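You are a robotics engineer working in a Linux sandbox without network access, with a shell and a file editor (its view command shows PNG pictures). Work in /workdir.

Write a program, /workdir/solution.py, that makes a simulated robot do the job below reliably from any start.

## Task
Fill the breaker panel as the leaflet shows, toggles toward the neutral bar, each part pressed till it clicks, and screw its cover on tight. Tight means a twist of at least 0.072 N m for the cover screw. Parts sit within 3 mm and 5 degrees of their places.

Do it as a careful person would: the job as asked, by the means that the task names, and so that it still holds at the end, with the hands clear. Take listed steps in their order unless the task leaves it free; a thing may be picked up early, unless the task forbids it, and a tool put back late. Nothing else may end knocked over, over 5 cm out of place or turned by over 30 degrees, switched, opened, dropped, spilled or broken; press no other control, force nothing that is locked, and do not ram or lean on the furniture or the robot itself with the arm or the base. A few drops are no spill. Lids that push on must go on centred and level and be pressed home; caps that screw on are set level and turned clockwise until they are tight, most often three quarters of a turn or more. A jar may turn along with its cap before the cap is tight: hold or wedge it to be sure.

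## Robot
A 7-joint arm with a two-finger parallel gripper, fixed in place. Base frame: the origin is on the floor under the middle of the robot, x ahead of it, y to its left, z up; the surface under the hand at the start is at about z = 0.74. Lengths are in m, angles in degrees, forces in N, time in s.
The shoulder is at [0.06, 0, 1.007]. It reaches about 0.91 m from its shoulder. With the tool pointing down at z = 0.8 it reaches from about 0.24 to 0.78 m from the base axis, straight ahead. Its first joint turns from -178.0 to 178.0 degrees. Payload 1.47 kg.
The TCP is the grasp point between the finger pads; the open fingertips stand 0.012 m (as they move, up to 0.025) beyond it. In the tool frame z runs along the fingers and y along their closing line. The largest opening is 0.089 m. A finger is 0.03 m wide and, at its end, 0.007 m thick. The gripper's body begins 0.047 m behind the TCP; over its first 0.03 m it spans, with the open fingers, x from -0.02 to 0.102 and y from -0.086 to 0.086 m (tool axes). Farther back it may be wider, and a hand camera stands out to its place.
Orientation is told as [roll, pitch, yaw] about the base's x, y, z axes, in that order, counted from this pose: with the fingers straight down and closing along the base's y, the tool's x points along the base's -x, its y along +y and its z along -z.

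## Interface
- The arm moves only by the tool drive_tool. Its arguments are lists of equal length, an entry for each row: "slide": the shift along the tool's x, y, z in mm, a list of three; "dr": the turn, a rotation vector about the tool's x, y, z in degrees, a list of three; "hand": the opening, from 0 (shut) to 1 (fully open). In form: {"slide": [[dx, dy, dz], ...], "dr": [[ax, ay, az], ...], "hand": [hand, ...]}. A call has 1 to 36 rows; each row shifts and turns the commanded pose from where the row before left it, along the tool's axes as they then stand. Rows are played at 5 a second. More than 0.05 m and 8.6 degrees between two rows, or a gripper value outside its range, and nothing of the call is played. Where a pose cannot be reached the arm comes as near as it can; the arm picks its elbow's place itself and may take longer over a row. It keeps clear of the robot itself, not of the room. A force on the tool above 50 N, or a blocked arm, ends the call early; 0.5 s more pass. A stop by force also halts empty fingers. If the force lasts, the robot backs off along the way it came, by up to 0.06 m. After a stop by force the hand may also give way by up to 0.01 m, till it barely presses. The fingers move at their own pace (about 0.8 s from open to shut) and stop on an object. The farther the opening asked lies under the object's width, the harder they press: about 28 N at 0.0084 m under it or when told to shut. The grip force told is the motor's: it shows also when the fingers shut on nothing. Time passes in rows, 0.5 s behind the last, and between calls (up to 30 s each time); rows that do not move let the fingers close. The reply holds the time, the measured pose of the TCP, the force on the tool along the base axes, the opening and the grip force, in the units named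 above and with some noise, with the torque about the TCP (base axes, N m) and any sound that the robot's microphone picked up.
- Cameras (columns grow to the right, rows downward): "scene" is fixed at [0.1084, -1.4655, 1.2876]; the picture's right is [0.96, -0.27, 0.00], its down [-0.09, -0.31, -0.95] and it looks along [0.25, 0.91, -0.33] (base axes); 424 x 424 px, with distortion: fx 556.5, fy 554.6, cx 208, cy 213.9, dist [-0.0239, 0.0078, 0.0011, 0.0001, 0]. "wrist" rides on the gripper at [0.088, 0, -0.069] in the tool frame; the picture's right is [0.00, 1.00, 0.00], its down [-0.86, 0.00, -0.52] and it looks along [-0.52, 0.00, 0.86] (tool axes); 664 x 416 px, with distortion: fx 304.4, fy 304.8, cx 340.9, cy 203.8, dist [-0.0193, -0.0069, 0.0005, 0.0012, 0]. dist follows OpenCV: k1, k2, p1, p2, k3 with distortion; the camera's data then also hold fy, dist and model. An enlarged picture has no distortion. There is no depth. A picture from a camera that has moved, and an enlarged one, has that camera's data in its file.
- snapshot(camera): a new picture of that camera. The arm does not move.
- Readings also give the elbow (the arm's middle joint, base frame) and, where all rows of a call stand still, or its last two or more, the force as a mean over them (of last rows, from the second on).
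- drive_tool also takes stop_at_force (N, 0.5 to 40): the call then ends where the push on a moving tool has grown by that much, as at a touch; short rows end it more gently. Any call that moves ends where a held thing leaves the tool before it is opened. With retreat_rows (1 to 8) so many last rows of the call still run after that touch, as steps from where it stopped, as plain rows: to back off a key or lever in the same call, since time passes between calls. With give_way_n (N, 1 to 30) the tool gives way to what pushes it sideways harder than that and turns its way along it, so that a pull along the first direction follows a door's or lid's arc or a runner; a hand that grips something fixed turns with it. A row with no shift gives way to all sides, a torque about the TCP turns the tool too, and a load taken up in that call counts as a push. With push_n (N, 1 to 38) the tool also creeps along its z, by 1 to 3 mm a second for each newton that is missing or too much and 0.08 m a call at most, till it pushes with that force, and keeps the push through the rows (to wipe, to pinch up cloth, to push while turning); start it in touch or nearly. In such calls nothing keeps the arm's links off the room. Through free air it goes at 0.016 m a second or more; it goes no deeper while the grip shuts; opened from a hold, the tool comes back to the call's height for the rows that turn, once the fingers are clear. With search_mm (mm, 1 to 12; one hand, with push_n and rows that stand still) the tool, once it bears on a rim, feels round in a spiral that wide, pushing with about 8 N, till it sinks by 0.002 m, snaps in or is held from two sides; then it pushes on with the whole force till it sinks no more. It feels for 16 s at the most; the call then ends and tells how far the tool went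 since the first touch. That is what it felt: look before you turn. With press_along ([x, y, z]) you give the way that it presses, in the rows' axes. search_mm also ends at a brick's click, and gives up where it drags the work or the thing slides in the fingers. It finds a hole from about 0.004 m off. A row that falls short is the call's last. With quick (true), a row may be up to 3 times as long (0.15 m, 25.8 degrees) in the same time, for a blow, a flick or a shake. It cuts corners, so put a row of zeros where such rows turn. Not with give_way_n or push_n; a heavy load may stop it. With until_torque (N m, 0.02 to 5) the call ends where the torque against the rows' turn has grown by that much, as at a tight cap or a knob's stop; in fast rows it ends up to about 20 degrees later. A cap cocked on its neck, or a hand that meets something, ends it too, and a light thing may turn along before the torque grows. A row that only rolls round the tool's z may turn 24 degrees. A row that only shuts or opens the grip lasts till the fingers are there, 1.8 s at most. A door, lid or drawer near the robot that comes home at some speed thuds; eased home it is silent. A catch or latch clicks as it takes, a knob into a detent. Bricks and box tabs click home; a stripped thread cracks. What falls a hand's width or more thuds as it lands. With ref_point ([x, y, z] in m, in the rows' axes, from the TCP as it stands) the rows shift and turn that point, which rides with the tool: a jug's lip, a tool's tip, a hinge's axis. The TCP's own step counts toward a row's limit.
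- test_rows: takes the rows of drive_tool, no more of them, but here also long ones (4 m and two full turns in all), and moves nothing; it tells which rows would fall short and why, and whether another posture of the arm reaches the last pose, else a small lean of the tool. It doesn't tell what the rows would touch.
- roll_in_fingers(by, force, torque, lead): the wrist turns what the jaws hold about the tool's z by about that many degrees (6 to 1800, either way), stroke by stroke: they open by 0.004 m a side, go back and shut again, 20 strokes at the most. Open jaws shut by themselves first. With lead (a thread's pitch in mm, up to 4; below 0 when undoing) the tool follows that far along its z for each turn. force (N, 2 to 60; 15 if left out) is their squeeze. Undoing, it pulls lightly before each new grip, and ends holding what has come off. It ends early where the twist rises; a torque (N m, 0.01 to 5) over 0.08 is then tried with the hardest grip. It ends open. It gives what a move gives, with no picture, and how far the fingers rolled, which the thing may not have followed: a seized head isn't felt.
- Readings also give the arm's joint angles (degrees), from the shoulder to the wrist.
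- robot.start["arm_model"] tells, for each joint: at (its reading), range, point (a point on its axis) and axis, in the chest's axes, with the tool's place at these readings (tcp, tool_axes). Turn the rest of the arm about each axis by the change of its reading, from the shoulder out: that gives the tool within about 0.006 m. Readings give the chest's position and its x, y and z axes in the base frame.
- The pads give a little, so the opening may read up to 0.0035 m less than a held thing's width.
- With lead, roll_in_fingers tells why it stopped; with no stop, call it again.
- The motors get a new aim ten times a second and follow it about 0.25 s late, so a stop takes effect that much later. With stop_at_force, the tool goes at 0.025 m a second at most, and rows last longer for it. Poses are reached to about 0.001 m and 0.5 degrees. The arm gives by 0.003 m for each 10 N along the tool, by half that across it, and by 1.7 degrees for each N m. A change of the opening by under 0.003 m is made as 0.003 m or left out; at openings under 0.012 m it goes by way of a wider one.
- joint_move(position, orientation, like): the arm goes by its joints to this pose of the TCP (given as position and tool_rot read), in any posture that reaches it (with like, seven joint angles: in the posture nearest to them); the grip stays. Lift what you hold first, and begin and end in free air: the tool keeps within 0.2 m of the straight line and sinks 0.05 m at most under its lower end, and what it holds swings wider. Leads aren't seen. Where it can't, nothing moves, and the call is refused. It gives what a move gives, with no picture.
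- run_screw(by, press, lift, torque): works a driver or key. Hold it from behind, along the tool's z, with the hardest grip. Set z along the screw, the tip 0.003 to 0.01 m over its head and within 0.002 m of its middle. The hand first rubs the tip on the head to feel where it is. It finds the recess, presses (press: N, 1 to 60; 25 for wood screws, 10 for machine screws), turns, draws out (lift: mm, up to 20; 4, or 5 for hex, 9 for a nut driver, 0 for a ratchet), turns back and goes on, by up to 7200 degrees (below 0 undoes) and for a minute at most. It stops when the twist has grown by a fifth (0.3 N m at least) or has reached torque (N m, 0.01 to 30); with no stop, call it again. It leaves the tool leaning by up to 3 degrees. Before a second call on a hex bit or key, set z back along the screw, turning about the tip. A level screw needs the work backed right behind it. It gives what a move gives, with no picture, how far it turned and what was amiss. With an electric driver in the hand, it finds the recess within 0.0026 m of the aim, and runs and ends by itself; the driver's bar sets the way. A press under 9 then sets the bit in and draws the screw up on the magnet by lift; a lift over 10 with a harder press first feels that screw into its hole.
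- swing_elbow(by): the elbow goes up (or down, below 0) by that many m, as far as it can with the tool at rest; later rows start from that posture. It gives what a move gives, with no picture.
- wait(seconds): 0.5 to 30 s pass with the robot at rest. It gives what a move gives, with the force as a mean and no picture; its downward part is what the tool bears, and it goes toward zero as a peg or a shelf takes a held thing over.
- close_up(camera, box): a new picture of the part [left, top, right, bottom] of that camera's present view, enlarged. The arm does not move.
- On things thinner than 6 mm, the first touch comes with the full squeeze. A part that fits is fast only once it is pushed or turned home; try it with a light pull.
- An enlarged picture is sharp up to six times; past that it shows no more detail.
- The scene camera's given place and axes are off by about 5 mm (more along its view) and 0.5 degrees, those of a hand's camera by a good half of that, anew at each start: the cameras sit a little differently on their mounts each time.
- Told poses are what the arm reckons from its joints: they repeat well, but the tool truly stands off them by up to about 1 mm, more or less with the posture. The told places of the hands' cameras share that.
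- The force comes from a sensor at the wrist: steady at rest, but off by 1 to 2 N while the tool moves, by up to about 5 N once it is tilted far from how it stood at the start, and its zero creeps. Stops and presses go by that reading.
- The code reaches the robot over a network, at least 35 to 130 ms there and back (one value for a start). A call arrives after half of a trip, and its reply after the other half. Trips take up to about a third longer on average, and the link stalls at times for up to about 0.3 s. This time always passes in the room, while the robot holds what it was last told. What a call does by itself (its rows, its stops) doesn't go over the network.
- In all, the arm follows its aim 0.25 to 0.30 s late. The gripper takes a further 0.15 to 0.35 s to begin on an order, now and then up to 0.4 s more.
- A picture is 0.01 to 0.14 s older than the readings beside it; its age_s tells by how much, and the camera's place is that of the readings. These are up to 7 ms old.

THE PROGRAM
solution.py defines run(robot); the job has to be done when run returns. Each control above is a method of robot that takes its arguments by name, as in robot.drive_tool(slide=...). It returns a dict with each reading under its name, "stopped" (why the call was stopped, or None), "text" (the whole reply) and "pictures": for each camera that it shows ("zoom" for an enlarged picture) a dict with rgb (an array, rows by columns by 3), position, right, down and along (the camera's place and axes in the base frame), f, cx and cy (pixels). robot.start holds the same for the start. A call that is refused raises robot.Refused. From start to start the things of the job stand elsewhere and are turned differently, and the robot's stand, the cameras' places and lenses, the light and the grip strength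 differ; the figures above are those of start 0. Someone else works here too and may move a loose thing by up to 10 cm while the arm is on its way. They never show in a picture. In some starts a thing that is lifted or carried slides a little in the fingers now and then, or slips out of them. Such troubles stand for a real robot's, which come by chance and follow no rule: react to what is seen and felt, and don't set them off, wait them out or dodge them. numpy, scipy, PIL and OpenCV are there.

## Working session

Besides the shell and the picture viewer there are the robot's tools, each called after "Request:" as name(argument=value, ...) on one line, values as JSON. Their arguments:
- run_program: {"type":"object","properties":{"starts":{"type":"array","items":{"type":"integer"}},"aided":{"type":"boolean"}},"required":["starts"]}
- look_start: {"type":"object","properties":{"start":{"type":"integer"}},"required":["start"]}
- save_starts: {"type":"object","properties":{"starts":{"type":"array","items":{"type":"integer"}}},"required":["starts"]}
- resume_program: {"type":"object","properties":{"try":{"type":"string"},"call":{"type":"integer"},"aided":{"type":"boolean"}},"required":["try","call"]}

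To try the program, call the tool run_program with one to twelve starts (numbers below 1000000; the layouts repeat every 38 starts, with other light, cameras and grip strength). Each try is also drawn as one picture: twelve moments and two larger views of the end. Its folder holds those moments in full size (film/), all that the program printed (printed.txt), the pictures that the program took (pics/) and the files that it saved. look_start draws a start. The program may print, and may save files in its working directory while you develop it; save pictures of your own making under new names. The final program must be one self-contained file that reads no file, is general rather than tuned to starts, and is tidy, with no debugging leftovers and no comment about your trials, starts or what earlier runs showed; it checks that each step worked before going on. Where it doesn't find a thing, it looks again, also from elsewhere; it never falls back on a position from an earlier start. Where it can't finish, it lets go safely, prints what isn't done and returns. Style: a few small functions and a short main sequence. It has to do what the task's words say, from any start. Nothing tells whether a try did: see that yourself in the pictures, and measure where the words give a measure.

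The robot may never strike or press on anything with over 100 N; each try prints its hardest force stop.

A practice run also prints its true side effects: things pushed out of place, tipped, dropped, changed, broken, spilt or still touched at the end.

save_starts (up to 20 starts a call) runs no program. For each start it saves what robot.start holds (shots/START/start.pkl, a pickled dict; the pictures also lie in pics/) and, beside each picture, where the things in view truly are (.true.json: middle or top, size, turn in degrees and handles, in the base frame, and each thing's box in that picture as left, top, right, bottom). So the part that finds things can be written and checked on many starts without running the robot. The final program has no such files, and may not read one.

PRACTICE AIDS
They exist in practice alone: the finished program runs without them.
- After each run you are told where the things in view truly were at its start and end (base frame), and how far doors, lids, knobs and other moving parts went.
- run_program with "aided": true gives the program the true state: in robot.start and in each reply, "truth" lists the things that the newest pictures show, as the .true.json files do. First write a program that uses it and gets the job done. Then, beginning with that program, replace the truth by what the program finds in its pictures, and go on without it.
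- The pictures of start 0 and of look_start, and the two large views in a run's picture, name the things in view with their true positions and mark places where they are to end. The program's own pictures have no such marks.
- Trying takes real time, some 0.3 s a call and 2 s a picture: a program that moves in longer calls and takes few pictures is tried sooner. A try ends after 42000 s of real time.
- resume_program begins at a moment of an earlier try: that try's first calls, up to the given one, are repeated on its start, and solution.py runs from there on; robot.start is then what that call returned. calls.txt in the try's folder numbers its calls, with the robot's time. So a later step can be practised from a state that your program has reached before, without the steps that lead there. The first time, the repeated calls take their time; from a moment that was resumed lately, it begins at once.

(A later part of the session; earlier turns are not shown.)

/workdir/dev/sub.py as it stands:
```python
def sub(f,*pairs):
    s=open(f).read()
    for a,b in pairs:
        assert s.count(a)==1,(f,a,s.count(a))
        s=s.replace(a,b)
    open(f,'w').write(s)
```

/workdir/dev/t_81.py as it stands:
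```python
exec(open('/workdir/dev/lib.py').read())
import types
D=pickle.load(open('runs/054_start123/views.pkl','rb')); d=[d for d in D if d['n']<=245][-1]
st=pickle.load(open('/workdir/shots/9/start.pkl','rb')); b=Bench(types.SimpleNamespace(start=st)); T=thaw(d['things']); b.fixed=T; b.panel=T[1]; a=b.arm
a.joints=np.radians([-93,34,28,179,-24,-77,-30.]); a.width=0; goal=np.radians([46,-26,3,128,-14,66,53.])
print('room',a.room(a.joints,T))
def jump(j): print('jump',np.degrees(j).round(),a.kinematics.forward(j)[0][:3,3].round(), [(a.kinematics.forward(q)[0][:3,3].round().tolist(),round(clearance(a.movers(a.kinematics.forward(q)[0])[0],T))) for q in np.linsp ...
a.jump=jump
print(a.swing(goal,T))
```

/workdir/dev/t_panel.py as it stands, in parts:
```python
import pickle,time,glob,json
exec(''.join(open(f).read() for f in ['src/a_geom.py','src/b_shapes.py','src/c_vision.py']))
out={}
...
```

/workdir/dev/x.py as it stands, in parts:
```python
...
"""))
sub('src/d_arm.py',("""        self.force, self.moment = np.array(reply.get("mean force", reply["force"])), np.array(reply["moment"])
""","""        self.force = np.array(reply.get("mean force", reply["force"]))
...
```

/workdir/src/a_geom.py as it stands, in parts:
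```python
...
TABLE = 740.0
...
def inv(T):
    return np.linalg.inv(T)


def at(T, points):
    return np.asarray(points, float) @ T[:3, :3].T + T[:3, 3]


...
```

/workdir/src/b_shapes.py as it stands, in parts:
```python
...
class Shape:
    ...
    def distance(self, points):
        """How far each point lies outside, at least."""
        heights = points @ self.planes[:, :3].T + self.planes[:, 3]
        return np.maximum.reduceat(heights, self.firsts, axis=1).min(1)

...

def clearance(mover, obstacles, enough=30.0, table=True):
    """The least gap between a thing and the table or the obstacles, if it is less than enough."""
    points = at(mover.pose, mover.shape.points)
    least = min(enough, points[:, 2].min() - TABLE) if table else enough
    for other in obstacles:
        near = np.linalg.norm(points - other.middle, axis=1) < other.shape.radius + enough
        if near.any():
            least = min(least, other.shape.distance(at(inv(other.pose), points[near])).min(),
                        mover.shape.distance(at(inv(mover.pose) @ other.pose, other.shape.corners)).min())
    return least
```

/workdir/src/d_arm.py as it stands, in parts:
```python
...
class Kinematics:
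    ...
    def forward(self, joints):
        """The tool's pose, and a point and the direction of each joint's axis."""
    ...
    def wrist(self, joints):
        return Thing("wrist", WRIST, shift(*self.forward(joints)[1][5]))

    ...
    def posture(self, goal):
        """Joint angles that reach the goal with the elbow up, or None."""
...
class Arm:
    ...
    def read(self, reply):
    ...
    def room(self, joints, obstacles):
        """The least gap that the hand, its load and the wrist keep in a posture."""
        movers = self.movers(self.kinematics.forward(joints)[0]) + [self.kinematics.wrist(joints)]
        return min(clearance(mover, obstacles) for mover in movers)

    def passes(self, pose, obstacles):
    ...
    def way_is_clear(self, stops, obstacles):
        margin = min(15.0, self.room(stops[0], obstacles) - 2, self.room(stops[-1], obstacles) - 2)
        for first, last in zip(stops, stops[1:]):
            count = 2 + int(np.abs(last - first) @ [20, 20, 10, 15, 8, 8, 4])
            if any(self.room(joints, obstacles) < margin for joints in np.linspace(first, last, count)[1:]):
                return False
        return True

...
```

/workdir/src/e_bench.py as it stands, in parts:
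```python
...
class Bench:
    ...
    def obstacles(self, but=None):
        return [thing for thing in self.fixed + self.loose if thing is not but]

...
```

```bash
cd /workdir && cat src/e_bench.py src/g_job.py
```

```text
# ---------------------------------------------------------------- looking

STAND = Thing("stand", Shape([cuboid((-200, 150), 130, (700, 750)), cuboid((-30, 150), 90, (750, 1060))]), np.eye(4))


class Bench:
    """The arm, its camera, and all that is known to be on the table."""

    def __init__(self, robot):
        self.robot, self.arm, self.fix, self.rng = robot, Arm(robot), np.eye(4), np.random.default_rng(0)
        self.lens = robot.start["pictures"]["wrist"]
        self.mounts = [inv(self.arm.pose) @ told_pose(self.lens)]
        self.panel, self.before, self.table, self.fixed, self.loose = None, None, None, [STAND], []
        self.wanted, self.surveys, self.taken_at, self.setbacks = ["cover", *LEAFLET_ORDER, "bar"], 0, None, 0

    @property
    def mount(self):
        """The camera's told pose in the tool frame."""
        return np.mean(self.mounts, axis=0)

    def obstacles(self, but=None):
        return [thing for thing in self.fixed + self.loose if thing is not but]

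    @contextlib.contextmanager
    def without(self, thing):
        loose, self.loose = self.loose, [other for other in self.loose if other is not thing]
        try:
            yield
        finally:
            self.loose = loose

    def hover(self, pose, away):
        """Goes to the place away from a pose, in a posture from which the arm gets to the pose."""
        kinematics = self.arm.kinematics
        joints = kinematics.posture(pose)
        joints = None if joints is None else kinematics.follow(away(pose), joints)
        if joints is None:
            raise Trouble("the place is out of reach")
        self.arm.travel(joints, self.obstacles())

    def picture(self, target=None, half=None):
        """A picture of all that lies within half of the target, or of the whole view."""
        size = np.array(self.lens["rgb"].shape[1::-1])
        low, high = np.zeros(2), size
        if target is not None:
            seen = at(inv(self.arm.pose @ self.mount @ self.fix), target)
            middle = self.lens["f"] * seen[:2] / seen[2] + [self.lens["cx"], self.lens["cy"]]
            span = size * np.clip(self.lens["f"] * half / seen[2] / size[1], 0.08, 0.5)
            low = np.clip(middle - span, 0, size - 2 * span)
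            high = low + 2 * span
        box = np.r_[low, high].round().astype(int).tolist()
        picture = self.robot.close_up(camera="wrist", box=box)["pictures"]["zoom"]
        self.mounts.append(inv(self.arm.pose) @ told_pose(picture))
        return View(picture, self.fix, hand_at(told_pose(picture) @ inv(self.mount), self.arm.width))

    def viewpoints(self, target, distance, bearing, lean):
        """Tool poses that see the target in the free part of the picture, the best first.

        The camera sits on the side of the hand that bearing gives and looks down, leaning by lean toward the hand.
        """
        outward = turn(z=heading(target - self.arm.kinematics.points[0]))
        sight = self.mount @ turn(x=13) @ shift(z=distance)
        options = itertools.product((0, 12, -12, 24, 36, 48), (0, 20, -20, 45, -45, 90, -90, 180))
        for tilt, spin in sorted(options, key=lambda option: 2 * abs(option[0]) + abs(option[1])):
            axes = outward @ turn(y=-tilt) @ inv(outward) @ turn(z=bearing + spin) @ turn(y=lean)
            yield shift(*target) @ axes @ frame([0, 0, 0], [-1, 0, 0], -UP) @ inv(sight)

    def look(self, target, half, distance, bearing=None, lean=0, aside=(0, 0, 0), past=()):
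        """Takes the camera over the target, or that far aside of it, for a picture of it past some things."""
        bearing, mount = heading(self.arm.pose[:3, 0]) if bearing is None else bearing, self.mount
        poses = [pose for k in (1, 1.2, 1.5) for pose in self.viewpoints(target + aside, k * distance, bearing, lean)]
        for pose in sorted(poses, key=lambda pose: hidden(target[None], (pose @ mount)[:3, 3], past)[0]):
            joints = self.arm.kinematics.posture(pose)
            if joints is not None and joints[1] > -0.75 and self.arm.room(joints, self.obstacles()) > 25:
                self.arm.travel(joints, self.obstacles())
                return self.picture(target, half)
        raise Trouble("no place to look from")

    def look_twice(self, target, half, distance, lean=20):
        """Two pictures of the target from different sides."""
        outward = heading(target - self.arm.kinematics.points[0])
        side = np.copysign(50, np.cross(turn(z=outward)[:3, 0], self.arm.pose[:3, 0])[2])
        return [self.look(target, half, distance, outward + angle, lean) for angle in (side, -side)]

    def look_round(self, target, half, distance):
        """Three pictures of the target from all round, a little otherwise each time."""
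        outward = heading(target - self.arm.kinematics.points[0]) + self.rng.uniform(-15, 15)
        return [self.look(target, half, distance, outward + angle, lean, past=[self.panel])
                for angle, lean in ((75, 22), (0, -15), (-75, 22))]


def panel_views(bench):
    """Pictures of the panel from all round, always from the same places."""
    pose = bench.panel.pose
    bench.arm.grip(89)
    return [bench.look(at(pose, [0, 0, 20]), 125, distance, heading(pose[:3, 0]) + side, lean, aside * pose[:3, 1])
            for side, distance, lean, aside in ((90, 230, 28, 0), (0, 250, 0, 110), (0, 250, 0, -110),
                                                (0, 250, -22, 0), (-90, 330, -12, 0), (-90, 230, 28, 0))]


def find_panel(bench):
    """Finds the panel, and learns the camera's true place from several views of it."""
    pose = panel_in(bench.picture())
    for bearing in (0, -45, 45):
        if pose is None:
            pose = panel_in(bench.look(at(turn(z=bearing), [520, 0, TABLE]), 400, 480, bearing))
    if pose is not None:
        pose = panel_in(bench.look(pose[:3, 3], 200, 400, heading(pose[:3, 0])))
    if pose is None:
        raise Trouble("the panel is not in sight")
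    panel = bench.panel = Thing("panel", PANEL, pose)
    behind = Thing("leaflet", Shape([cuboid((200, 500), 330, (0, 280))]), pose)
    bench.fixed = [STAND, panel, behind]
    bench.before = panel_views(bench)
    if calibrate(panel, bench.before) > 0.8:
        raise Trouble("the views of the panel do not agree")
    views = (bench.look(at(pose, [200, y, 30]), 190, 400, heading(pose[:3, 0]), -20) for y in (20, 130, -130))
    bench.fixed[2] = next(filter(None, (leaflet_in(view, panel) for view in views)), behind)


def inspect(bench, old):
    """Looks closely at a loose thing, if there is one; gives it as it lies now, or None."""
    if old is None:
        return None
    others, reach = bench.obstacles(old), old.shape.radius + 60
    if old.shape is SCREW:
        views = (bench.look_round if old.stray or bench.setbacks else bench.look_twice)(old.middle, 45, 170)
        known = [other for other in others if other.kind not in ("screw", "clutter")]
        return screw_near(views, old, bench.panel, known)
    if old.shape is BAR and abs(old.pose[2, 1]) > 0.99:
        return standing_bar(bench.look_round(old.middle, reach, 110 + 1.3 * reach), others, bench.table)
    view = bench.look(old.middle, reach, 110 + 1.3 * reach)
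    thing = spot([view], old.kind, others, bench.table, near=old.middle)
    if thing and old.shape is BAR:
        thing = rolled_by_studs(view, thing, others)
    if thing and is_reversed([view], thing, others):
        thing.pose = thing.pose @ turn(z=180)
    if thing and not bench.setbacks and edge_quality([view], thing, others) > 0.6:
        return thing
    views = bench.look_round(old.middle, reach, 110 + 1.3 * reach)
    quality = fit(thing, views, ON_TABLE, others, (2, 1)) if thing else 0
    if thing and is_reversed(views, thing, others):
        thing.pose = thing.pose @ turn(z=180)
    stray = quality < 0.75 and fallen(views, [None] * 3, old.kind, others, old.middle, reach / 2)
    if stray and edge_quality(views, stray, others) > quality + 0.1:
        return stray
    return thing if quality > 0.5 else None


def find_strays(bench, views, kinds):
    """Looks for missing parts in and on the panel, and wherever the views show something like them."""
    close, middle = panel_views(bench), at(bench.panel.pose, PANEL.middle)
    if "cover" not in bench.wanted:
        bench.loose += screws_on(close, bench.before, bench.panel, LID, bench.fixed)
    for kind in kinds:
        thing = fallen(close, bench.before, kind, bench.obstacles(), middle, 100 + KINDS[kind].shape.radius)
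        if kind == "bar" and not thing:
            thing = inspect(bench, standing_bar(views, bench.obstacles(), bench.table))
        thing = thing or inspect(bench, spot(views, kind, bench.obstacles(), bench.table, least=0.7))
        bench.loose += filter(None, [thing])


def screws_by_clutter(bench, views):
    """The screws on the table, even those that lie so near other things that they pass for a part of them."""
    known, loose = bench.obstacles(), bench.loose
    bench.loose = loose + list(clutter_in(views, bench.panel, known, bench.table))
    screws = [inspect(bench, speck) for speck in screws_in(views, bench.panel, known, bench.table)]
    bench.loose = loose
    return filter(None, screws)


def survey(bench):
    """Looks over the whole table, each time from other places, and notes what lies where."""
    pose, (far, aside) = bench.panel.pose, ((140, 0), (170, 50), (110, -50))[bench.surveys % 3]
    bench.surveys += 1
    bench.arm.grip(0)
    views = [bench.look(at(pose, [x, y + aside, 10]), 150, 420, heading(pose[:3, 0]))
             for x, y in ((-120, 350), (far, 350), (far, -30), (-120, -30), (-120, -410), (far, -410))]
    bench.table, bench.loose, missing = bench.table or table_in(views, bench.panel), [], []
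    for kind in bench.wanted:
        thing = spot(views, kind, bench.obstacles(), bench.table, least=1.7 + 0.15 * min(bench.setbacks, 2))
        (bench.loose if thing else missing).append(thing or kind)
    if missing or not bench.wanted:
        find_strays(bench, views, missing)
    if not bench.wanted and bench.setbacks > 3:
        bench.loose += screws_by_clutter(bench, views)
    bench.loose += clutter_in(views, bench.panel, bench.obstacles(), bench.table)
    bench.loose += screws_in(views, bench.panel, bench.obstacles(), bench.table)


# ---------------------------------------------------------------- the job

ATTEMPTS, TIGHT = 14, 0.072


def line_up(bench, place, marks=PANEL):
    """The tool's pose that puts the load at a place in the panel, as one picture of it and the marks shows."""
    arm, seen = bench.arm, Thing("panel", marks, bench.panel.pose)
    view = check_load(bench)
    held = arm.load.moved(view.hand.pose)
    if is_reversed([view], held) or (held.shape is BAR and ripple(view, held) < 0.06):
        raise Trouble(f"the {held.kind} part is held the wrong way round")
    others = [thing for thing in bench.fixed if marks is PANEL or thing.shape is COVER] + [held]
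    if fit(seen, [view], (0.5, 0.5, 0, 0, 0, 0.1), others, spans=(1.5, 0.8)) > 0.5:
        bench.panel.pose = seen.pose
    return bench.panel.pose @ place @ inv(arm.load.pose)


def press(arm, seat):
    """Presses down toward a seat step by step, yielding sideways; tells whether it clicked."""
    arm.drive([shift(z=10) @ seat] * 2 + [shift(z=6) @ seat])
    for _ in range(14):
        stopped = arm.move(shift(*0.3 * arm.force[:2] * (arm.force[2] > 3), -4) @ arm.aim)
        if "snap" in arm.text:
            arm.move(arm.pose)
            return True
        if stopped or (arm.force[2] > 10 and arm.pose[2, 3] > seat[2, 3] + 3.5):
            break
    return False


def press_home(bench, place, aside=0):
    """Lowers the load, that far aside at first, and presses it into its place till it clicks."""
    arm, kind = bench.arm, bench.arm.load.kind
    beside = shift(0, aside, 14) @ place
    carry(bench, bench.panel.pose @ beside)
    if arm.move(line_up(bench, beside), 5, stop_at_force=5):
        raise Trouble(f"something is in the way of the {kind} part")
    for x, y in ((0, 0), (0.9, -0.5), (-0.9, -0.5), (0, -1.3), (0, 0.9), (1.5, 0), (-1.5, 0), (0, 0)):
        seat = line_up(bench, shift(x, y) @ place)
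        if press(arm, seat):
            bench.wanted.remove(kind)
            release(bench, bench.fixed).pose = bench.panel.pose @ place
            return
        arm.move(shift(z=14) @ seat, 10)
    raise Trouble(f"the {kind} part did not click")


def clear_box(bench):
    """Takes any screw that lies in the box out onto the table."""
    for _ in range(4):
        bench.before = panel_views(bench)
        specks = screws_on(bench.before, [None] * 6, bench.panel, FLOOR + 0.5, [bench.panel])
        screw = next(filter(None, (inspect(bench, speck) for speck in specks)), None)
        if screw is None:
            if specks and bench.setbacks < ATTEMPTS - 4:
                raise Trouble("something glints in the box")
            return
        bench.loose.append(screw)
        grip, goal = next_move(bench, screw)
        take(bench, screw, grip)
        put(bench, goal)
    raise Trouble("the box does not get empty")


def fit_bar(bench):
    fetch(bench, "bar")
    press_home(bench, shift(TROUGH, 0, 28))


def fit_breaker(bench, kind, y):
    fetch(bench, kind)
    press_home(bench, shift(0, y, SOCKET), aside=-3)


def fit_cover(bench):
    """Lowers the cover over the breakers till it lies on the rim."""
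    arm, place = bench.arm, shift(z=RIM)
    fetch(bench, "cover")
    carry(bench, bench.panel.pose @ place)
    arm.move(shift(z=22) @ line_up(bench, place, ROW), 4, stop_at_force=5)
    for _ in range(5):
        seat = line_up(bench, place, ROW)
        arm.drive([shift(z=20) @ seat] * 2)
        arm.move(shift(z=-5) @ seat, 1.5, stop_at_force=8)
        if arm.pose[2, 3] < seat[2, 3] + 5:
            bench.wanted.remove("cover")
            release(bench, bench.fixed, play=6).pose = bench.panel.pose @ place
            return
        arm.move(shift(z=22) @ seat, 4)
    raise Trouble("the cover does not go over the breakers")


def sink(arm, seat):
    """Feels round for a hole with the load's tip; tells whether it went in."""
    rings = [ring(radius, 0, n=n) for radius, n in ((0, 1), (0.9, 6), (1.7, 12))]
    for offset in np.vstack(rings):
        arm.drive([shift(*offset + 11 * UP) @ seat] * 2)
        arm.move(shift(*offset - 2 * UP) @ seat, 1, stop_at_force=2.5)
        if seat[2, 3] + 1.5 < arm.pose[2, 3] < seat[2, 3] + 5:
            arm.move(shift(z=-3) @ arm.pose, 1, stop_at_force=4)
        if arm.pose[2, 3] < seat[2, 3] + 3.5:
            return True
        arm.move(shift(*offset + 11 * UP) @ seat)
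    return False


def has_screw(bench, y):
    """Whether a screw stands in the hole at y."""
    screw = Thing("screw", SCREW, bench.panel.pose @ shift(0, y, LID + 5.5))
    quality = refit(screw, bench.look_twice(screw.pose[:3, 3], 25, 150, 30), (1, 1, 2.5, 0, 0, 0), bench.fixed)
    x, off, z = at(inv(bench.panel.pose), screw.pose[:3, 3]) - [0, y, LID + 2]
    return quality > 0.8 and np.hypot(x, off) < 2.5 and z < 9


def set_screw(bench, y):
    """Stands a screw in the hole at y."""
    arm = bench.arm
    if not bench.setbacks:
        bench.before = panel_views(bench)
    fetch(bench, "screw")
    places = [shift(0, y, LID + 7) @ turn(z=angle - np.sign(y) * 90) for angle in (0, 20, -20, 40, -40)]
    place = next((place for place in places if has_access(
        bench, bench.panel.pose @ place, FITTING[SCREW][0], bench.obstacles(), 1)), places[0])
    carry(bench, bench.panel.pose @ place)
    arm.move(shift(z=15) @ line_up(bench, place, ROW), 5, stop_at_force=4)
    if not sink(arm, line_up(bench, place, ROW)):
        raise Trouble("the screw does not go into its hole")
    release(bench, [], play=6)
    if not has_screw(bench, y):
        raise Trouble("the screw does not stand in its hole")


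def stroke(arm, centre, aside, swing, pace, **stop):
    """Turns a head clockwise by pace a row, held aside of the pads' middle; tells whether it soon stood the torque."""
    def arc(first, last, step=8):
        angles = np.linspace(first, last, 2 + int(abs(last - first) / step))
        return [spun(centre, angle) @ shift(aside) for angle in angles]

    arm.drive(arc(0, swing))
    arm.grip(0)
    if abs(arm.width - 9) > 2:
        raise Trouble("the fingers missed the screw's head")
    first, stopped = arm.pose, arm.drive(arc(swing, -swing, pace), **stop)
    turned = gap(first, arm.pose)[1]
    held = "torque grew" in (stopped or "") and abs(arm.width - 9) < 2 and turned < 33
    arm.grip(15)
    arm.drive(arc(swing - turned, 0))
    return held


def straddle(bench, y):
    """Sets the fingertips on the cover round the screw at y; gives the pose that centres them, and x's outward sign."""
    arm, hole = bench.arm, bench.panel.pose @ shift(0, y, LID + tip_reach(9))
    side = np.sign(hole[:2, 1] @ hole[:2, 3])
    centre, outward = hole @ turn(z=90 * side) @ turn(x=180), side * np.sign(y)
    beside = centre @ shift(11 * outward)
    arm.grip(15)
    bench.hover(beside, backed_off)
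    if arm.move(shift(z=4) @ beside, 4, stop_at_force=4):
        raise Trouble("something is in the way to the screw")
    arm.move(shift(z=-4) @ beside, 1, stop_at_force=2)
    centre[2, 3] = arm.pose[2, 3]
    return centre, outward


def head_height(arm, centre, outward):
    """Feels with one fingertip how far the top of a straddled head stands over the cover."""
    over = centre @ shift(5 * outward, 11)
    arm.move(shift(z=14) @ arm.aim)
    arm.drive([shift(z=14) @ over] * 2)
    arm.move(shift(z=-2) @ over, 1, stop_at_force=2)
    return arm.pose[2, 3] - centre[2, 3]


def tighten(bench, y):
    """Runs the screw at y down in long strokes that pass beside the breakers, and tightens it in short, slow ones."""
    arm = bench.arm
    if not has_screw(bench, y):
        set_screw(bench, y)
    centre, outward = straddle(bench, y)
    for _ in range(45):
        if (all(stroke(arm, centre, 11 * outward, 49, 8, until_torque=TIGHT) for _ in range(2))
                and any(stroke(arm, centre, 3 * outward, 15, 2, until_torque=TIGHT) for _ in range(6))):
            break
    else:
        raise Trouble("the screw does not get tight")
    # The wrist springs back at a stop, so the last strokes have none: they turn on till the fingers slip.
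    for _ in range(10):
        stroke(arm, centre, 3 * outward, 15, 1)
    height = head_height(arm, centre, outward)
    arm.move(backed_off(arm.aim), 10)
    if not 2.5 < height < 5.3:
        raise Trouble("the screw's head does not lie on the cover")


def begin(bench):
    find_panel(bench)
    survey(bench)


def persist(bench, step, *arguments):
    """Does a step; after each trouble it gets the hand clear, looks at the table anew and tries again."""
    for attempt in range(ATTEMPTS):
        bench.setbacks = attempt
        try:
            if attempt and bench.table:
                recover(bench)
                survey(bench)
            step(bench, *arguments)
            return True
        except (Trouble, bench.robot.Refused) as trouble:
            print(f"Trouble: {trouble}.")
    return False


def withdraw(bench):
    """Sets down what is held and takes the hand up."""
    for _ in range(2):
        with contextlib.suppress(Trouble, bench.robot.Refused):
            recover(bench)
            bench.arm.move(bench.arm.raised(bench.arm.aim, 150), 10, stop_at_force=10)
            return


STEPS = [("looking round", begin), ("clearing the box", clear_box), ("the neutral bar", fit_bar),
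         *[(f"part {n + 1} of the row", fit_breaker, LEAFLET_ORDER[n], y) for n, y in enumerate(SLOTS)],
         ("the cover", fit_cover),
         ("setting the left screw", set_screw, POST), ("setting the right screw", set_screw, -POST),
         ("tightening the left screw", tighten, POST), ("tightening the right screw", tighten, -POST)]


def run(robot):
    bench, left = Bench(robot), list(STEPS)
    while left and persist(bench, *left[0][1:]):
        left.pop(0)
    withdraw(bench)
    print("Not done: " + "; ".join(step[0] for step in left) if left else "The panel is filled and closed.")
```

```bash
cd /workdir && cat src/a_geom.py dev/t_mc.py dev/lib.py dev/t_sw.py dev/full.py dev/sub.py dev/F dev/ctx.sh
```

```text
"""Fills a breaker panel as its leaflet shows and screws the cover on.

Lengths are in millimetres, angles in degrees; a pose is a 4x4 matrix in the base frame.
"""
import collections
import contextlib
import functools
import itertools

import cv2
import numpy as np
from scipy import ndimage
from scipy.optimize import least_squares
from scipy.spatial import ConvexHull
from scipy.spatial.transform import Rotation

TABLE = 740.0
UP = np.array([0.0, 0.0, 1.0])


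class Trouble(Exception):
    """A step did not work."""


# ---------------------------------------------------------------- geometry

def unit(v):
    return np.asarray(v, float) / np.linalg.norm(v)


def cross(a, b):
    return a[..., [1, 2, 0]] * b[..., [2, 0, 1]] - a[..., [2, 0, 1]] * b[..., [1, 2, 0]]


def shift(x=0.0, y=0.0, z=0.0):
    T = np.eye(4)
    T[:3, 3] = x, y, z
    return T


def turn(x=0.0, y=0.0, z=0.0):
    """The pose turned by a rotation vector."""
    T = np.eye(4)
    T[:3, :3] = cv2.Rodrigues(np.radians([float(x), float(y), float(z)]))[0]
    return T


def motion(six):
    return shift(*six[:3]) @ turn(*six[3:])


def frame(origin, y, z):
    """The pose at origin with its z axis along z and its y axis nearest to y."""
    T = shift(*origin)
    T[:3, 2] = unit(z)
    T[:3, 0] = unit(np.cross(y, z))
    T[:3, 1] = np.cross(T[:3, 2], T[:3, 0])
    return T


def inv(T):
    return np.linalg.inv(T)


def at(T, points):
    return np.asarray(points, float) @ T[:3, :3].T + T[:3, 3]


def rotvec(T):
    return np.degrees(Rotation.from_matrix(T[:3, :3]).as_rotvec())


def heading(v):
    return np.degrees(np.arctan2(v[1], v[0]))


def gap(A, B):
    """Distance and angle between two poses."""
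    return np.linalg.norm(A[:3, 3] - B[:3, 3]), np.linalg.norm(rotvec(inv(A) @ B))


def spun(pose, angle):
    """The pose turned about the upright through its origin."""
    return shift(*pose[:3, 3]) @ turn(z=angle) @ shift(*-pose[:3, 3]) @ pose


def upright(pose):
    """A tool's pose tilted till it points straight down."""
    return frame(pose[:3, 3], pose[:3, 1], -UP)


def between(A, B, step=40.0, spin=0.0):
    """Poses on the straight way from A (left out) to B; spin is the part of the turn that is about the upright."""
    rest, way = rotvec(inv(A) @ spun(B, -spin)), B[:3, 3] - A[:3, 3]
    n = max(1, int(np.ceil(max(np.linalg.norm(way) / step, np.hypot(np.linalg.norm(rest), spin) / 7.8))))
    return [spun(shift(*way * k / n) @ A @ turn(*rest * k / n), spin * k / n) for k in range(1, n + 1)]


DOWN = turn(y=180)


def tip_reach(width):
    """How far the fingertips stand beyond the TCP at an opening."""
    return np.sqrt(55.0 ** 2 - (width / 2 - 9.0) ** 2) - 30.0
import os; os.environ['OMP_NUM_THREADS']=os.environ['OPENBLAS_NUM_THREADS']='1'
exec(open('/workdir/dev/t_sw.py').read().split("if __name__")[0])
import multiprocessing as mp
def first_bench(run):
    for d in pickle.load(open(f'runs/{run}/views.pkl','rb')):
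        if 'clear_box' in d['who']: return bench_at(run,d['n'],0)
class Swept(Exception): pass
def sweep(b,s):
    for m, grip, way, strokes in sorted(sweeps(b, s), key=lambda option: b.rng.uniform(0, 5) - option[0])[:1500]:
        if all(has_access(b, shift(*way * share), grip, b.obstacles(s), 1.0) for share in (0, 1, 0.7, 0.4, 0.2)): raise Swept(way,strokes)
    raise Swept(None,0)
def job(a):
    run,seed=a; b=first_bench(run); rng=np.random.default_rng(seed); out=[]
    order=['bar',*LEAFLET_ORDER,'cover','screw','screw']
    for k in order:
        c=[t for t in b.loose if t.kind==k]
        if not c: continue
        t=sorted(c,key=lambda t:np.linalg.norm(t.middle[:2]))[0]; b.loose.remove(t)
        for _ in range(50):
            u=t.turned(rng.uniform(0,360)).moved(shift(*rng.uniform(-40,40,2)*(seed%2)))
            if clearance(u,b.obstacles(),30,False)>8 and inset(b.table,u.middle[None])[0]>u.shape.radius: t=u; break
        b.loose.append(t); t0=time.process_time(); seq=''; p0=t.middle.round()[:2].tolist(); far=0
        for n in range(7):
            try: g,goal=next_move(b,t)
            except Swept as e:
                way,st=e.args
                if way is None: seq+='X'; break
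                seq+='s' if st==1 else 'd'; t.pose=shift(*way)@t.pose; continue
            if goal is None: seq+='.'; break
            seq+='m' if b.arm.could_glide(t.pose@g.pose,goal.pose@g.pose) else 'A'; far=max(far,np.linalg.norm(goal.middle-t.middle))
            b.loose.remove(t); t=settled(goal); b.loose.append(t)
        b.loose.remove(t); out.append((run,seed,k,p0,seq,round(far),round(time.process_time()-t0)))
    return out
if __name__=='__main__':
    runs=[r.split('/')[-1] for r in sorted(glob.glob('runs/049_*')+glob.glob('runs/051_*'))]
    with mp.Pool(int(sys.argv[1])) as p: R=sum(p.map(job,[(r,s) for r in runs for s in eval(sys.argv[2])],1),[])
    pickle.dump(R,open('/tmp/mc.pkl','wb'))
    import collections
    print(sorted(collections.Counter((k if k in('bar','screw','cover') else 'brk',s) for _,_,k,_,s,_,_ in R).items()))
    print('far',np.percentile([r[5] for r in R if r[5]],[50,75,90,100]),'cpu',np.percentile([r[6] for r in R],[50,75,90,100]))
    for r in R:
        if 'X' in r[4] or 'A' in r[4] or '.' not in r[4]: print(r)
import pickle,time,glob,json,sys,os
exec(''.join(open(f).read() for f in sorted(glob.glob('/workdir/src/*.py'))))
def mk(d,fix,w=89):
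    T=d['told']; return View(dict(position=T[:3,3]/1000,down=T[:3,1],along=T[:3,2],f=d['f'],cx=d['centre'][0],cy=d['centre'][1],rgb=d['rgb']),fix,hand_at(d['hand'],d.get('w',w)))
def draw(v,things,scale=1):
    im=cv2.resize(v.rgb.astype(np.uint8)[:,:,::-1],None,fx=scale,fy=scale,interpolation=cv2.INTER_CUBIC)
    for t in things:
        m,h=edge_pieces(v,t,[])
        for a,b in zip(v.pixels(at(t.pose,m-h)),v.pixels(at(t.pose,m+h))):
            cv2.line(im,tuple((((a+.5)*scale-.5)*16).round().astype(int)),tuple((((b+.5)*scale-.5)*16).round().astype(int)),(0,255,0) if t.kind!='other' else (255,0,255),1,cv2.LINE_AA,4)
    return im
def sheet(ims,n,out='/tmp/a.png',s=1):
    ims=[cv2.resize(i,None,fx=s,fy=s,interpolation=cv2.INTER_AREA) for i in ims]
    h=max(i.shape[0] for i in ims);w=max(i.shape[1] for i in ims)
    M=np.zeros((h*((len(ims)+n-1)//n),w*n,3),np.uint8)
    for k,i in enumerate(ims): M[k//n*h:k//n*h+i.shape[0],k%n*w:k%n*w+i.shape[1]]=i
    cv2.imwrite(out,M)
def survey(s):
    f=sorted(glob.glob(f'/workdir/runs/*_start{s}/survey.pkl'))[-1]; d=pickle.load(open(f,'rb'))
    fix=np.eye(4); cal=[mk(x,fix) for x in d['cal']]; sv=[mk(x,fix,0) for x in d['survey']]
    p=Thing('panel',PANEL,pickle.load(open('/workdir/dev/panels.pkl','rb'))[s]); p.pose[2,3]=740; calibrate(p,cal+([sv[2]] if len(cal)<6 else [])); survey.leaflet=mk(d['leaflet'],fix) if 'leaflet' in d else None
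    return p,cal,sv

def truth(s):
    out={}
    for c in ('scene','wrist'):
        for t in json.load(open(f'/workdir/shots/{s}/pics/000_{c}.true.json'))['things']: out[tuple(t['centre'])]=t
    return list(out.values())
def dims(make,p0,cases,spans=(1.5,1,.6,.6),free=(1,1,0,0,0,1)):
    """cases: list of (view, pose, others); make(params)->(lines, occluding shape or None). Fits params and a small pose change per case."""
    p=np.array(p0,float); n=len(p); fr=np.nonzero(free)[0]; X=np.zeros((len(cases),6))
    for span in spans:
        lines,occ=make(p); lines=np.array(lines,float); mid,half,idx=pieces(lines,7); frac=np.linalg.norm(mid-lines[idx,0],axis=1)/np.linalg.norm(lines[idx,1]-lines[idx,0],axis=1); M=[]
        for k,(v,pose,others) in enumerate(cases):
            P=pose@motion(X[k]); ok=v.sees(at(P,mid),others+([Thing('x',occ,P)] if occ else []))
            if ok.sum()<6: continue
            f,ac,w=edges_near(v,at(P,mid[ok]),half[ok]@P[:3,:3].T,span); M.append((k,ok,f,ac,w/v.scale(P[:3,3])/(.3*span)))
        def res(x):
            L=np.array(make(x[:n],True)[0] if make.__code__.co_argcount>1 else make(x[:n])[0],float); m=L[idx,0]+(L[idx,1]-L[idx,0])*frac[:,None]; X[:,fr]=x[n:].reshape(len(cases),-1)
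            return np.concatenate([((cases[k][0].pixels(at(cases[k][1]@motion(X[k]),m[ok]))-f)*ac).sum(1)*w for k,ok,f,ac,w in M]+[(x[:n]-p0)/3,x[n:]/2])
        x=least_squares(res,np.r_[p,X[:,fr].ravel()],loss='cauchy',max_nfev=12).x; res(x); p=x[:n]
    return p,X
def thaw(ts): return [Thing(k,Shape([Solid(x) for x in c]) if c else PANEL if k=='panel' else ROW if k=='row' else KINDS[k].shape,P) for k,P,c in ts]
def views_of(run,who='',lo=0,hi=10**9):
    out=[]
    for f in sorted(glob.glob(f'/workdir/runs/{run}/views.pkl')):
        for d in pickle.load(open(f,'rb')):
            if who in d['who'] and lo<=d['n']<=hi:
                d['rgb']=cv2.imread(os.path.dirname(f)+f"/v{d['n']:04d}.png")[:,:,::-1]; v=mk(d,d['fix']); v.d=d; v.tag=f"{f.split('/')[-2]}:{d['n']}"; out.append(v)
    return out
def label(im,t): cv2.putText(im,t,(4,16),0,.55,(0,255,255),1,cv2.LINE_AA); return im
exec(open('/workdir/dev/lib.py').read())
class FakeRobot:
    def __init__(s,n): s.start=pickle.load(open(f'/workdir/shots/{n}/start.pkl','rb'))
def bench_at(run,n,shot):
    b=Bench(FakeRobot(shot)); d=[d for d in pickle.load(open(f'runs/{run}/views.pkl','rb')) if d['n']>=n][0]
    T=thaw(d['things']); b.fixed,b.loose=T[:3],T[3:]; b.panel=T[1]; b.table=thaw(d['table'])[0]; return b
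if __name__=='__main__':
  b=bench_at('046_start42',59,4)
  for x,y,h in ((36,-107.4,170),(41.6,-116,195),(50,-113,225),(61,-116,0),(61,-116,-90),(-114,-116,200),(-114,0,90),(17,-116,200),(16,-95,200),(-92,10,90)):
    s=resting('screw',turn(z=h)@LYING,[0,0,FLOOR]); s=s.moved(b.panel.pose@shift(x-s.pose[0,3],y-s.pose[1,3])); s.stray=True; t=time.process_time()
    b.loose.append(s); print((x,y,h),'clear',round(clearance(s.moved(shift(z=2)),[b.panel]),1),end=' ')
    g=next(itertools.chain(*[ways_over(b,s,[shift(*-s.pose[:3,3])@s.pose],m) for m in (2.4,1.4)]),None); print('scoop',g and round(g[0].flaw),round(time.process_time()-t),end=' '); t=time.process_time()
    for m, grip, way, strokes in sorted(sweeps(b, s), key=lambda option: b.rng.uniform(0, 5) - option[0]):
        if all(has_access(b, shift(*way * share), grip, b.obstacles(s), 1.0) for share in (0, 1, 0.7, 0.4, 0.2)):
            print('sweep',round(m),way.round(),'strokes',strokes,'w',grip.width,'at',at(inv(b.panel.pose),grip.pose[:3,3]).round(),'yaw',round(heading(grip.pose[:3,1])),end=' '); break
    print(round(time.process_time()-t),flush=True); b.loose.remove(s)
_run=run
def run(robot):
    global R; R=Rec(robot)
    _persist=persist
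    def logged(b,step,*a):
        log('STEP',step.__name__,*a); return _persist(b,step,*a)
    globals()['persist']=logged
    try: _run(R)
    except Exception: log('CRASH',traceback.format_exc()); raise
    log('END')
def sub(f,*pairs):
    s=open(f).read()
    for a,b in pairs:
        assert s.count(a)==1,(f,a,s.count(a))
        s=s.replace(a,b)
    open(f,'w').write(s)
#!/bin/sh
sed -E 's/stop_at_force/saf/; s/until_torque/ut/; s/ M\[[^]]*\]//; s/ J\[[^]]*\]//; s/: the force on the tool.*//' | cut -c1-${1:-150}
#!/bin/sh
# ctx.sh log pattern before after [width]
n=$(grep -n -- "$2" $1 | head -1 | cut -d: -f1); [ -z "$n" ] && { echo none; exit; }
a=$((n-$3)); [ $a -lt 1 ] && a=1
sed -n ${a},$((n+$4))p $1 | dev/F ${5:-150}
```

```bash
cd /workdir && python3 - <<'E'
exec(open('dev/sub.py').read())
sub('src/b_shapes.py',('''def clearance(mover, obstacles, enough=30.0, table=True):
    """The least gap between a thing and the table or the obstacles, if it is less than enough."""
    points = at(mover.pose, mover.shape.points)
    least = min(enough, points[:, 2].min() - TABLE) if table else enough
    for other in obstacles:
        near = np.linalg.norm(points - other.middle, axis=1) < other.shape.radius + enough
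        if near.any():
            least = min(least, other.shape.distance(at(inv(other.pose), points[near])).min(),
                        mover.shape.distance(at(inv(mover.pose) @ other.pose, other.shape.corners)).min())
    return least
''','''def gaps(mover, obstacles, enough=30.0):
    """The gap between a thing and each of the obstacles, and last the table, if it is less than enough."""
    points, found = at(mover.pose, mover.shape.points), np.full(len(obstacles) + 1, float(enough))
    for n, other in enumerate(obstacles):
        near = np.linalg.norm(points - other.middle, axis=1) < other.shape.radius + enough
        if near.any():
            found[n] = min(other.shape.distance(at(inv(other.pose), points[near])).min(),
                           mover.shape.distance(at(inv(mover.pose) @ other.pose, other.shape.corners)).min())
    found[-1] = points[:, 2].min() - TABLE
    return np.minimum(found, enough)


def clearance(mover, obstacles, enough=30.0, table=True):
    """The least of these gaps."""
    return gaps(mover, obstacles, enough)[:len(obstacles) + table].min(initial=enough)
'''))
sub('src/d_arm.py',('''        """The least gap that the hand, its load and the wrist keep in a posture."""
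        movers = self.movers(self.kinematics.forward(joints)[0]) + [self.kinematics.wrist(joints)]
        return min(clearance(mover, obstacles) for mover in movers)
''','''        """All the gaps that the hand, its load and the wrist keep in a posture."""
        movers = self.movers(self.kinematics.forward(joints)[0]) + [self.kinematics.wrist(joints)]
        return np.array([gaps(mover, obstacles) for mover in movers])
'''),('''        margin = min(15.0, self.room(stops[0], obstacles) - 2, self.room(stops[-1], obstacles) - 2)
''','''        """Whether each gap stays wide on the way through some postures, or as wide as it is at an end."""
        margins = np.minimum(15, np.minimum(self.room(stops[0], obstacles), self.room(stops[-1], obstacles)) - 2)
'''),('''            if any(self.room(joints, obstacles) < margin for joints in np.linspace(first, last, count)[1:]):
''','''            if any((self.room(joints, obstacles) < margins).any() for joints in np.linspace(first, last, count)[1:]):
'''))
sub('src/e_bench.py',("self.arm.room(joints, self.obstacles()) > 25","self.arm.room(joints, self.obstacles()).min() > 25"))
E
python3 dev/t_81.py | cut -c1-400; grep -n "no clear way" runs/054_start159/log.txt runs/054_start159/printed.txt | head -3;  grep -n "refused\|test_rows" runs/054_start159/log.txt | head -5
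```

```text
room [[-23.81091073  30.          30.          30.          30.
   30.          30.          30.          30.          30.
   30.          30.          30.          30.          30.
   30.        ]
 [-58.94447753  30.          30.          30.          30.
   30.          30.          30.          30.          30.
   30.          30.          30.          30.          30.
   30.        ]]
jump [-99. -20.  27. 169. -64. -48.  37.] [ 354. -266.  969.] [([315.0, -230.0, 831.0], -24), ([328.0, -241.0, 854.0], -10), ([339.0, -248.0, 876.0], 1), ([348.0, -253.0, 897.0], 11), ([354.0, -256.0, 915.0], 17), ([358.0, -257.0, 931.0], 21), ([359.0, -259.0, 945.0], 21), ([358.0, -262.0, 957.0], 21), ([354.0, -266.0, 969.0], 24)]
jump [ 46. -26.   3. 128. -14.  66.  53.] [ 356.  268. 1079.] [([354.0, -266.0, 969.0], 24), ([411.0, -252.0, 977.0], 30), ([466.0, -216.0, 993.0], 30), ([511.0, -159.0, 1013.0], 30), ([537.0, -81.0, 1032.0], 30), ([539.0, 10.0, 1048.0], 30), ([510.0, 107.0, 1059.0], 30), ([448.0, 197.0, 1069.0], 30), ([356.0, 268.0, 1079.0], 30)]
True
runs/054_start159/log.txt:476:[421 790.5] take TROUBLE no clear way for the arm
runs/054_start159/log.txt:482:[424 803.9] survey TROUBLE no clear way for the arm
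runs/054_start159/log.txt:486:[425 806.1] survey TROUBLE no clear way for the arm
448:   refused joint_move it found no way there; nothing moved
449:   refused joint_move it found no way there; nothing moved
450:   refused joint_move it found no way there; nothing moved
451:   refused joint_move it found no way there; nothing moved
452:   test_rows row 1, 2, 3, row 1: the arm would meet the ro
```

```bash
cd /workdir && sed -n 432,500p runs/054_start159/log.txt | sed -E 's/ M\[[^]]*\]//; s/stop_at_force/saf/' | cut -c1-220; cat dev/t_fold.py
```

```text
[389 757.4] next_move red [535.0, 140.0, 752.0] w 72 play 12.0 flaw 3.5 slant 45.0 -> 45.0 [490.0, 180.0, 775.0] cpu 0.1
  390 759.9 drive2  [493.3, 182.4, 909.3] [0.2, 18.2, 135.2] F[0.48, 0.19, 0.36] w84.4 J[22, 1, 8, 128, -24, 49, 90] 
  391 765.3 joint0  [554.8, 105.2, 875.7] [0.1, 45.1, -43.1] F[0.5, 0.9, 1.0] w84.4 J[-7, 39, 8, 82, 24, 94, -142] 
  392 766.3 joint0  [570.0, 108.3, 817.8] [0.0, 45.2, -43.1] F[0.0, 0.4, 0.7] w84.4 J[-5, 47, 6, 78, 25, 91, -144] 
[393 766.3] fit take red q 0.91 [0.0, 0.2, 0.0, -0.0, -0.0, -0.1]
  394 771.1 drive15 {'saf': 5} [530.7, 145.1, 764.9] [0.0, 45.1, -43.2] F[0.5, 0.5, 1.4] w84.4 J[-3, 45, 7, 91, 27, 79, -146] 
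  395 773.2 drive2  [530.4, 145.0, 764.8] [0.0, 45.2, -43.2] F[0.57, 0.42, 1.34] w72.0 J[-3, 45, 7, 91, 27, 79, -146] 
  397 779.6 drive25  [476.6, 179.1, 809.2] [0.0, -45.1, -0.1] F[1.3, 1.1, -0.8] w72.0 J[106, 54, -82, 156, -39, -34, -90] 
[397 779.6] glide True cpu 0.56
[398 779.6] fit check_load red q 0.76 [-0.4, -0.0, 0.5, 0.0, 4.8, -0.0]
  399 782.4 drive7 {'saf': 5} [477.5, 180.1, 777.4] [0.3, -49.7, 0.1] F[0.8, 1.5, -0.2] w72.0 J[105, 68, -73, 156, -25, -43, -88] 
  400 784.9 drive13 {'saf': 2.5} [477.8, 180.4, 770.7] [0.3, -49.6, 0.0] F[0.9, 1.3, 2.0] w72.0 J[104, 69, -72, 156, -24, -43, -87] ['stopped in row 9: the force on the tool changed by as much a']
  401 786.3 drive2  [476.8, 180.3, 770.8] [0.3, -49.6, 0.0] F[0.69, 1.25, 0.25] w84.4 J[104, 69, -72, 156, -24, -43, -87] 
  402 788.9 drive6  [419.7, 179.4, 818.8] [0.4, -49.5, 0.0] F[0.8, 1.6, 0.6] w84.4 J[118, 37, -67, 169, 18, -32, -134] 
[402 788.9] next_move red [490.0, 180.0, 775.0] w 38 play 12.0 flaw 0.0 slant 0.0 cpu 0.01
  403 790.5 drive2  [419.8, 179.7, 818.8] [0.3, -49.5, -0.5] F[0.89, 1.43, 0.54] w50.4 J[118, 37, -67, 169, 18, -32, -134] 
   refused joint_move it found no way there; nothing moved
   refused joint_move it found no way there; nothing moved
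   refused joint_move it found no way there; nothing moved
   refused joint_move it found no way there; nothing moved
   test_rows row 1, 2, 3, row 1: the arm would meet the ro
   test_rows row 1, 2, 3, row 1: the arm would meet the ro
   test_rows row 1, 2, 3, row 1: the arm would meet the ro
   test_rows row 1, 2, 3, row 1: the arm would meet the ro
   test_rows row 1, 2, 3, row 1: the arm would meet the ro
   test_rows row 1, 2, 3, row 1: the arm would meet the ro
[409 790.5] glide False cpu 0.81
   test_rows row 1, 2, 3, row 1: the arm would meet the ro
   test_rows row 1, 2, 3, row 1: the arm would meet the ro
   test_rows row 1, 2, 3, row 1: the arm would meet the ro
   test_rows row 1, 2, 3, row 1: the arm would meet the ro
   test_rows row 1, 2, 3, row 1: the arm would meet the ro
   test_rows row 1, 2, 3, row 1: the arm would meet the ro
   test_rows row 1, 2, 3, row 1: the arm would meet the ro
   test_rows row 1, 2, 3, row 1: the arm would meet the ro
   test_rows row 1, 2, 3, row 1: the arm would meet the ro
   test_rows row 1, 2, 3, row 1: the arm would meet the ro
   test_rows row 1, 2, 3, row 1: the arm would meet the ro
   test_rows row 1, 2, 3, row 1: the arm would meet the ro
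[421 790.5] glide False cpu 2.63
   refused joint_move it found no way there; nothing moved
   refused joint_move it found no way there; nothing moved
   refused joint_move it found no way there; nothing moved
   refused joint_move it found no way there; nothing moved
[421 790.5] take TROUBLE no clear way for the arm
  422 799.4 drive2  [419.8, 179.7, 818.8] [0.3, -49.5, -0.5] F[0.81, 1.42, 0.6] w62.4 J[118, 37, -67, 169, 18, -32, -134] 
  423 802.1 drive8  [371.4, 179.6, 860.7] [-0.2, -49.6, 0.1] F[0.5, 1.1, 0.5] w62.4 J[148, 24, -77, 169, 71, -26, -176] ['out of reach, approached as far as the arm can: row 8 (row 8']
  424 803.9 drive2  [371.4, 179.7, 860.7] [-0.2, -49.6, 0.1] F[0.74, 1.14, 0.52] w0.0 J[148, 24, -77, 169, 71, -26, -176] 
[424 803.9] glide False cpu 0.44
[424 803.9] glide False cpu 0.34
[424 803.9] survey TROUBLE no clear way for the arm
  425 806.1 drive2  [371.4, 179.7, 860.7] [-0.2, -49.6, 0.1] F[0.77, 1.17, 0.5] w0.0 J[148, 24, -77, 169, 71, -26, -176] 
[425 806.1] glide False cpu 0.33
[425 806.1] glide False cpu 0.31
[425 806.1] survey TROUBLE no clear way for the arm
  426 808.2 drive2  [371.4, 179.7, 860.7] [-0.2, -49.6, 0.1] F[0.78, 1.17, 0.47] w0.0 J[148, 24, -77, 169, 71, -26, -176] 
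[426 808.2] glide False cpu 0.25
[426 808.2] glide False cpu 0.21
[426 808.2] survey TROUBLE no clear way for the arm
  427 810.0 drive2  [371.4, 179.7, 860.7] [-0.2, -49.6, 0.1] F[0.77, 1.14, 0.48] w0.0 J[148, 24, -77, 169, 71, -26, -176] 
[427 810.0] glide False cpu 0.35
[427 810.0] glide False cpu 0.3
[427 810.0] survey TROUBLE no clear way for the arm
  428 812.0 drive2  [371.4, 179.7, 860.7] [-0.2, -49.6, 0.1] F[0.75, 1.15, 0.47] w0.0 J[148, 24, -77, 169, 71, -26, -176] 
[428 812.0] glide False cpu 0.35
[428 812.0] glide False cpu 0.3
[428 812.0] survey TROUBLE no clear way for the arm
  429 814.1 drive2  [371.4, 179.7, 860.7] [-0.2, -49.6, 0.1] F[0.78, 1.13, 0.45] w0.0 J[148, 24, -77, 169, 71, -26, -176] 
[429 814.1] glide False cpu 0.26
exec(open('/workdir/dev/lib.py').read())
import re
rows=[]
for f in sorted(sum([glob.glob(f'runs/{p}*/log.txt') for p in sys.argv[1:]],[])):
    L=open(f).read().split('\n')
    for i,l in enumerate(L):
        m=re.match(r'  (\d+) \S+ (\w+) .*?(\[[^\]]*\]) (\[[^\]]*\]) F.* J(\[[^\]]*\])',l)
        if not m: continue
        p,r,J=map(eval,m.groups()[2:]); T=shift(*p); T[:3,:3]=Rotation.from_euler('xyz',r,degrees=True).as_matrix()@DOWN[:3,:3]
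        w=at(T,[0,0,-247])-[60,0,1007]; nxt=L[i+1] if i+1<len(L) else ''
        k=0
        while L[i+1+k].startswith('   refused'): k+=1
        rows.append((f[5:-8],int(m[1]),m[2],np.linalg.norm(w),J,k,slant(T),'meet' in nxt,p))
J4=np.array([r[4][3] for r in rows]); d=np.array([r[3] for r in rows]); ref=np.array([r[5] for r in rows])
for lo in range(130,185,5):
    m=(J4>=lo)&(J4<lo+5); print('j4',lo,m.sum(),'refused>=1',(ref[m]>0).sum(),'>=4',(ref[m]>=4).sum(),'d',d[m].min().round() if m.any() else '',d[m].max().round() if m.any() else '')
print('other', ((J4<130)&(ref>0)).sum(), ((J4<130)&(ref>=4)).sum(), len(rows))
for r in rows:
    if r[5]>=4 or (r[4][3]>=166 and r[2]!='drive2' and not r[0].startswith('054_start159')): print(r[0],r[1],r[2],round(r[3]),r[4],'ref',r[5],'slant',round(r[6]),r[7],r[8])
```

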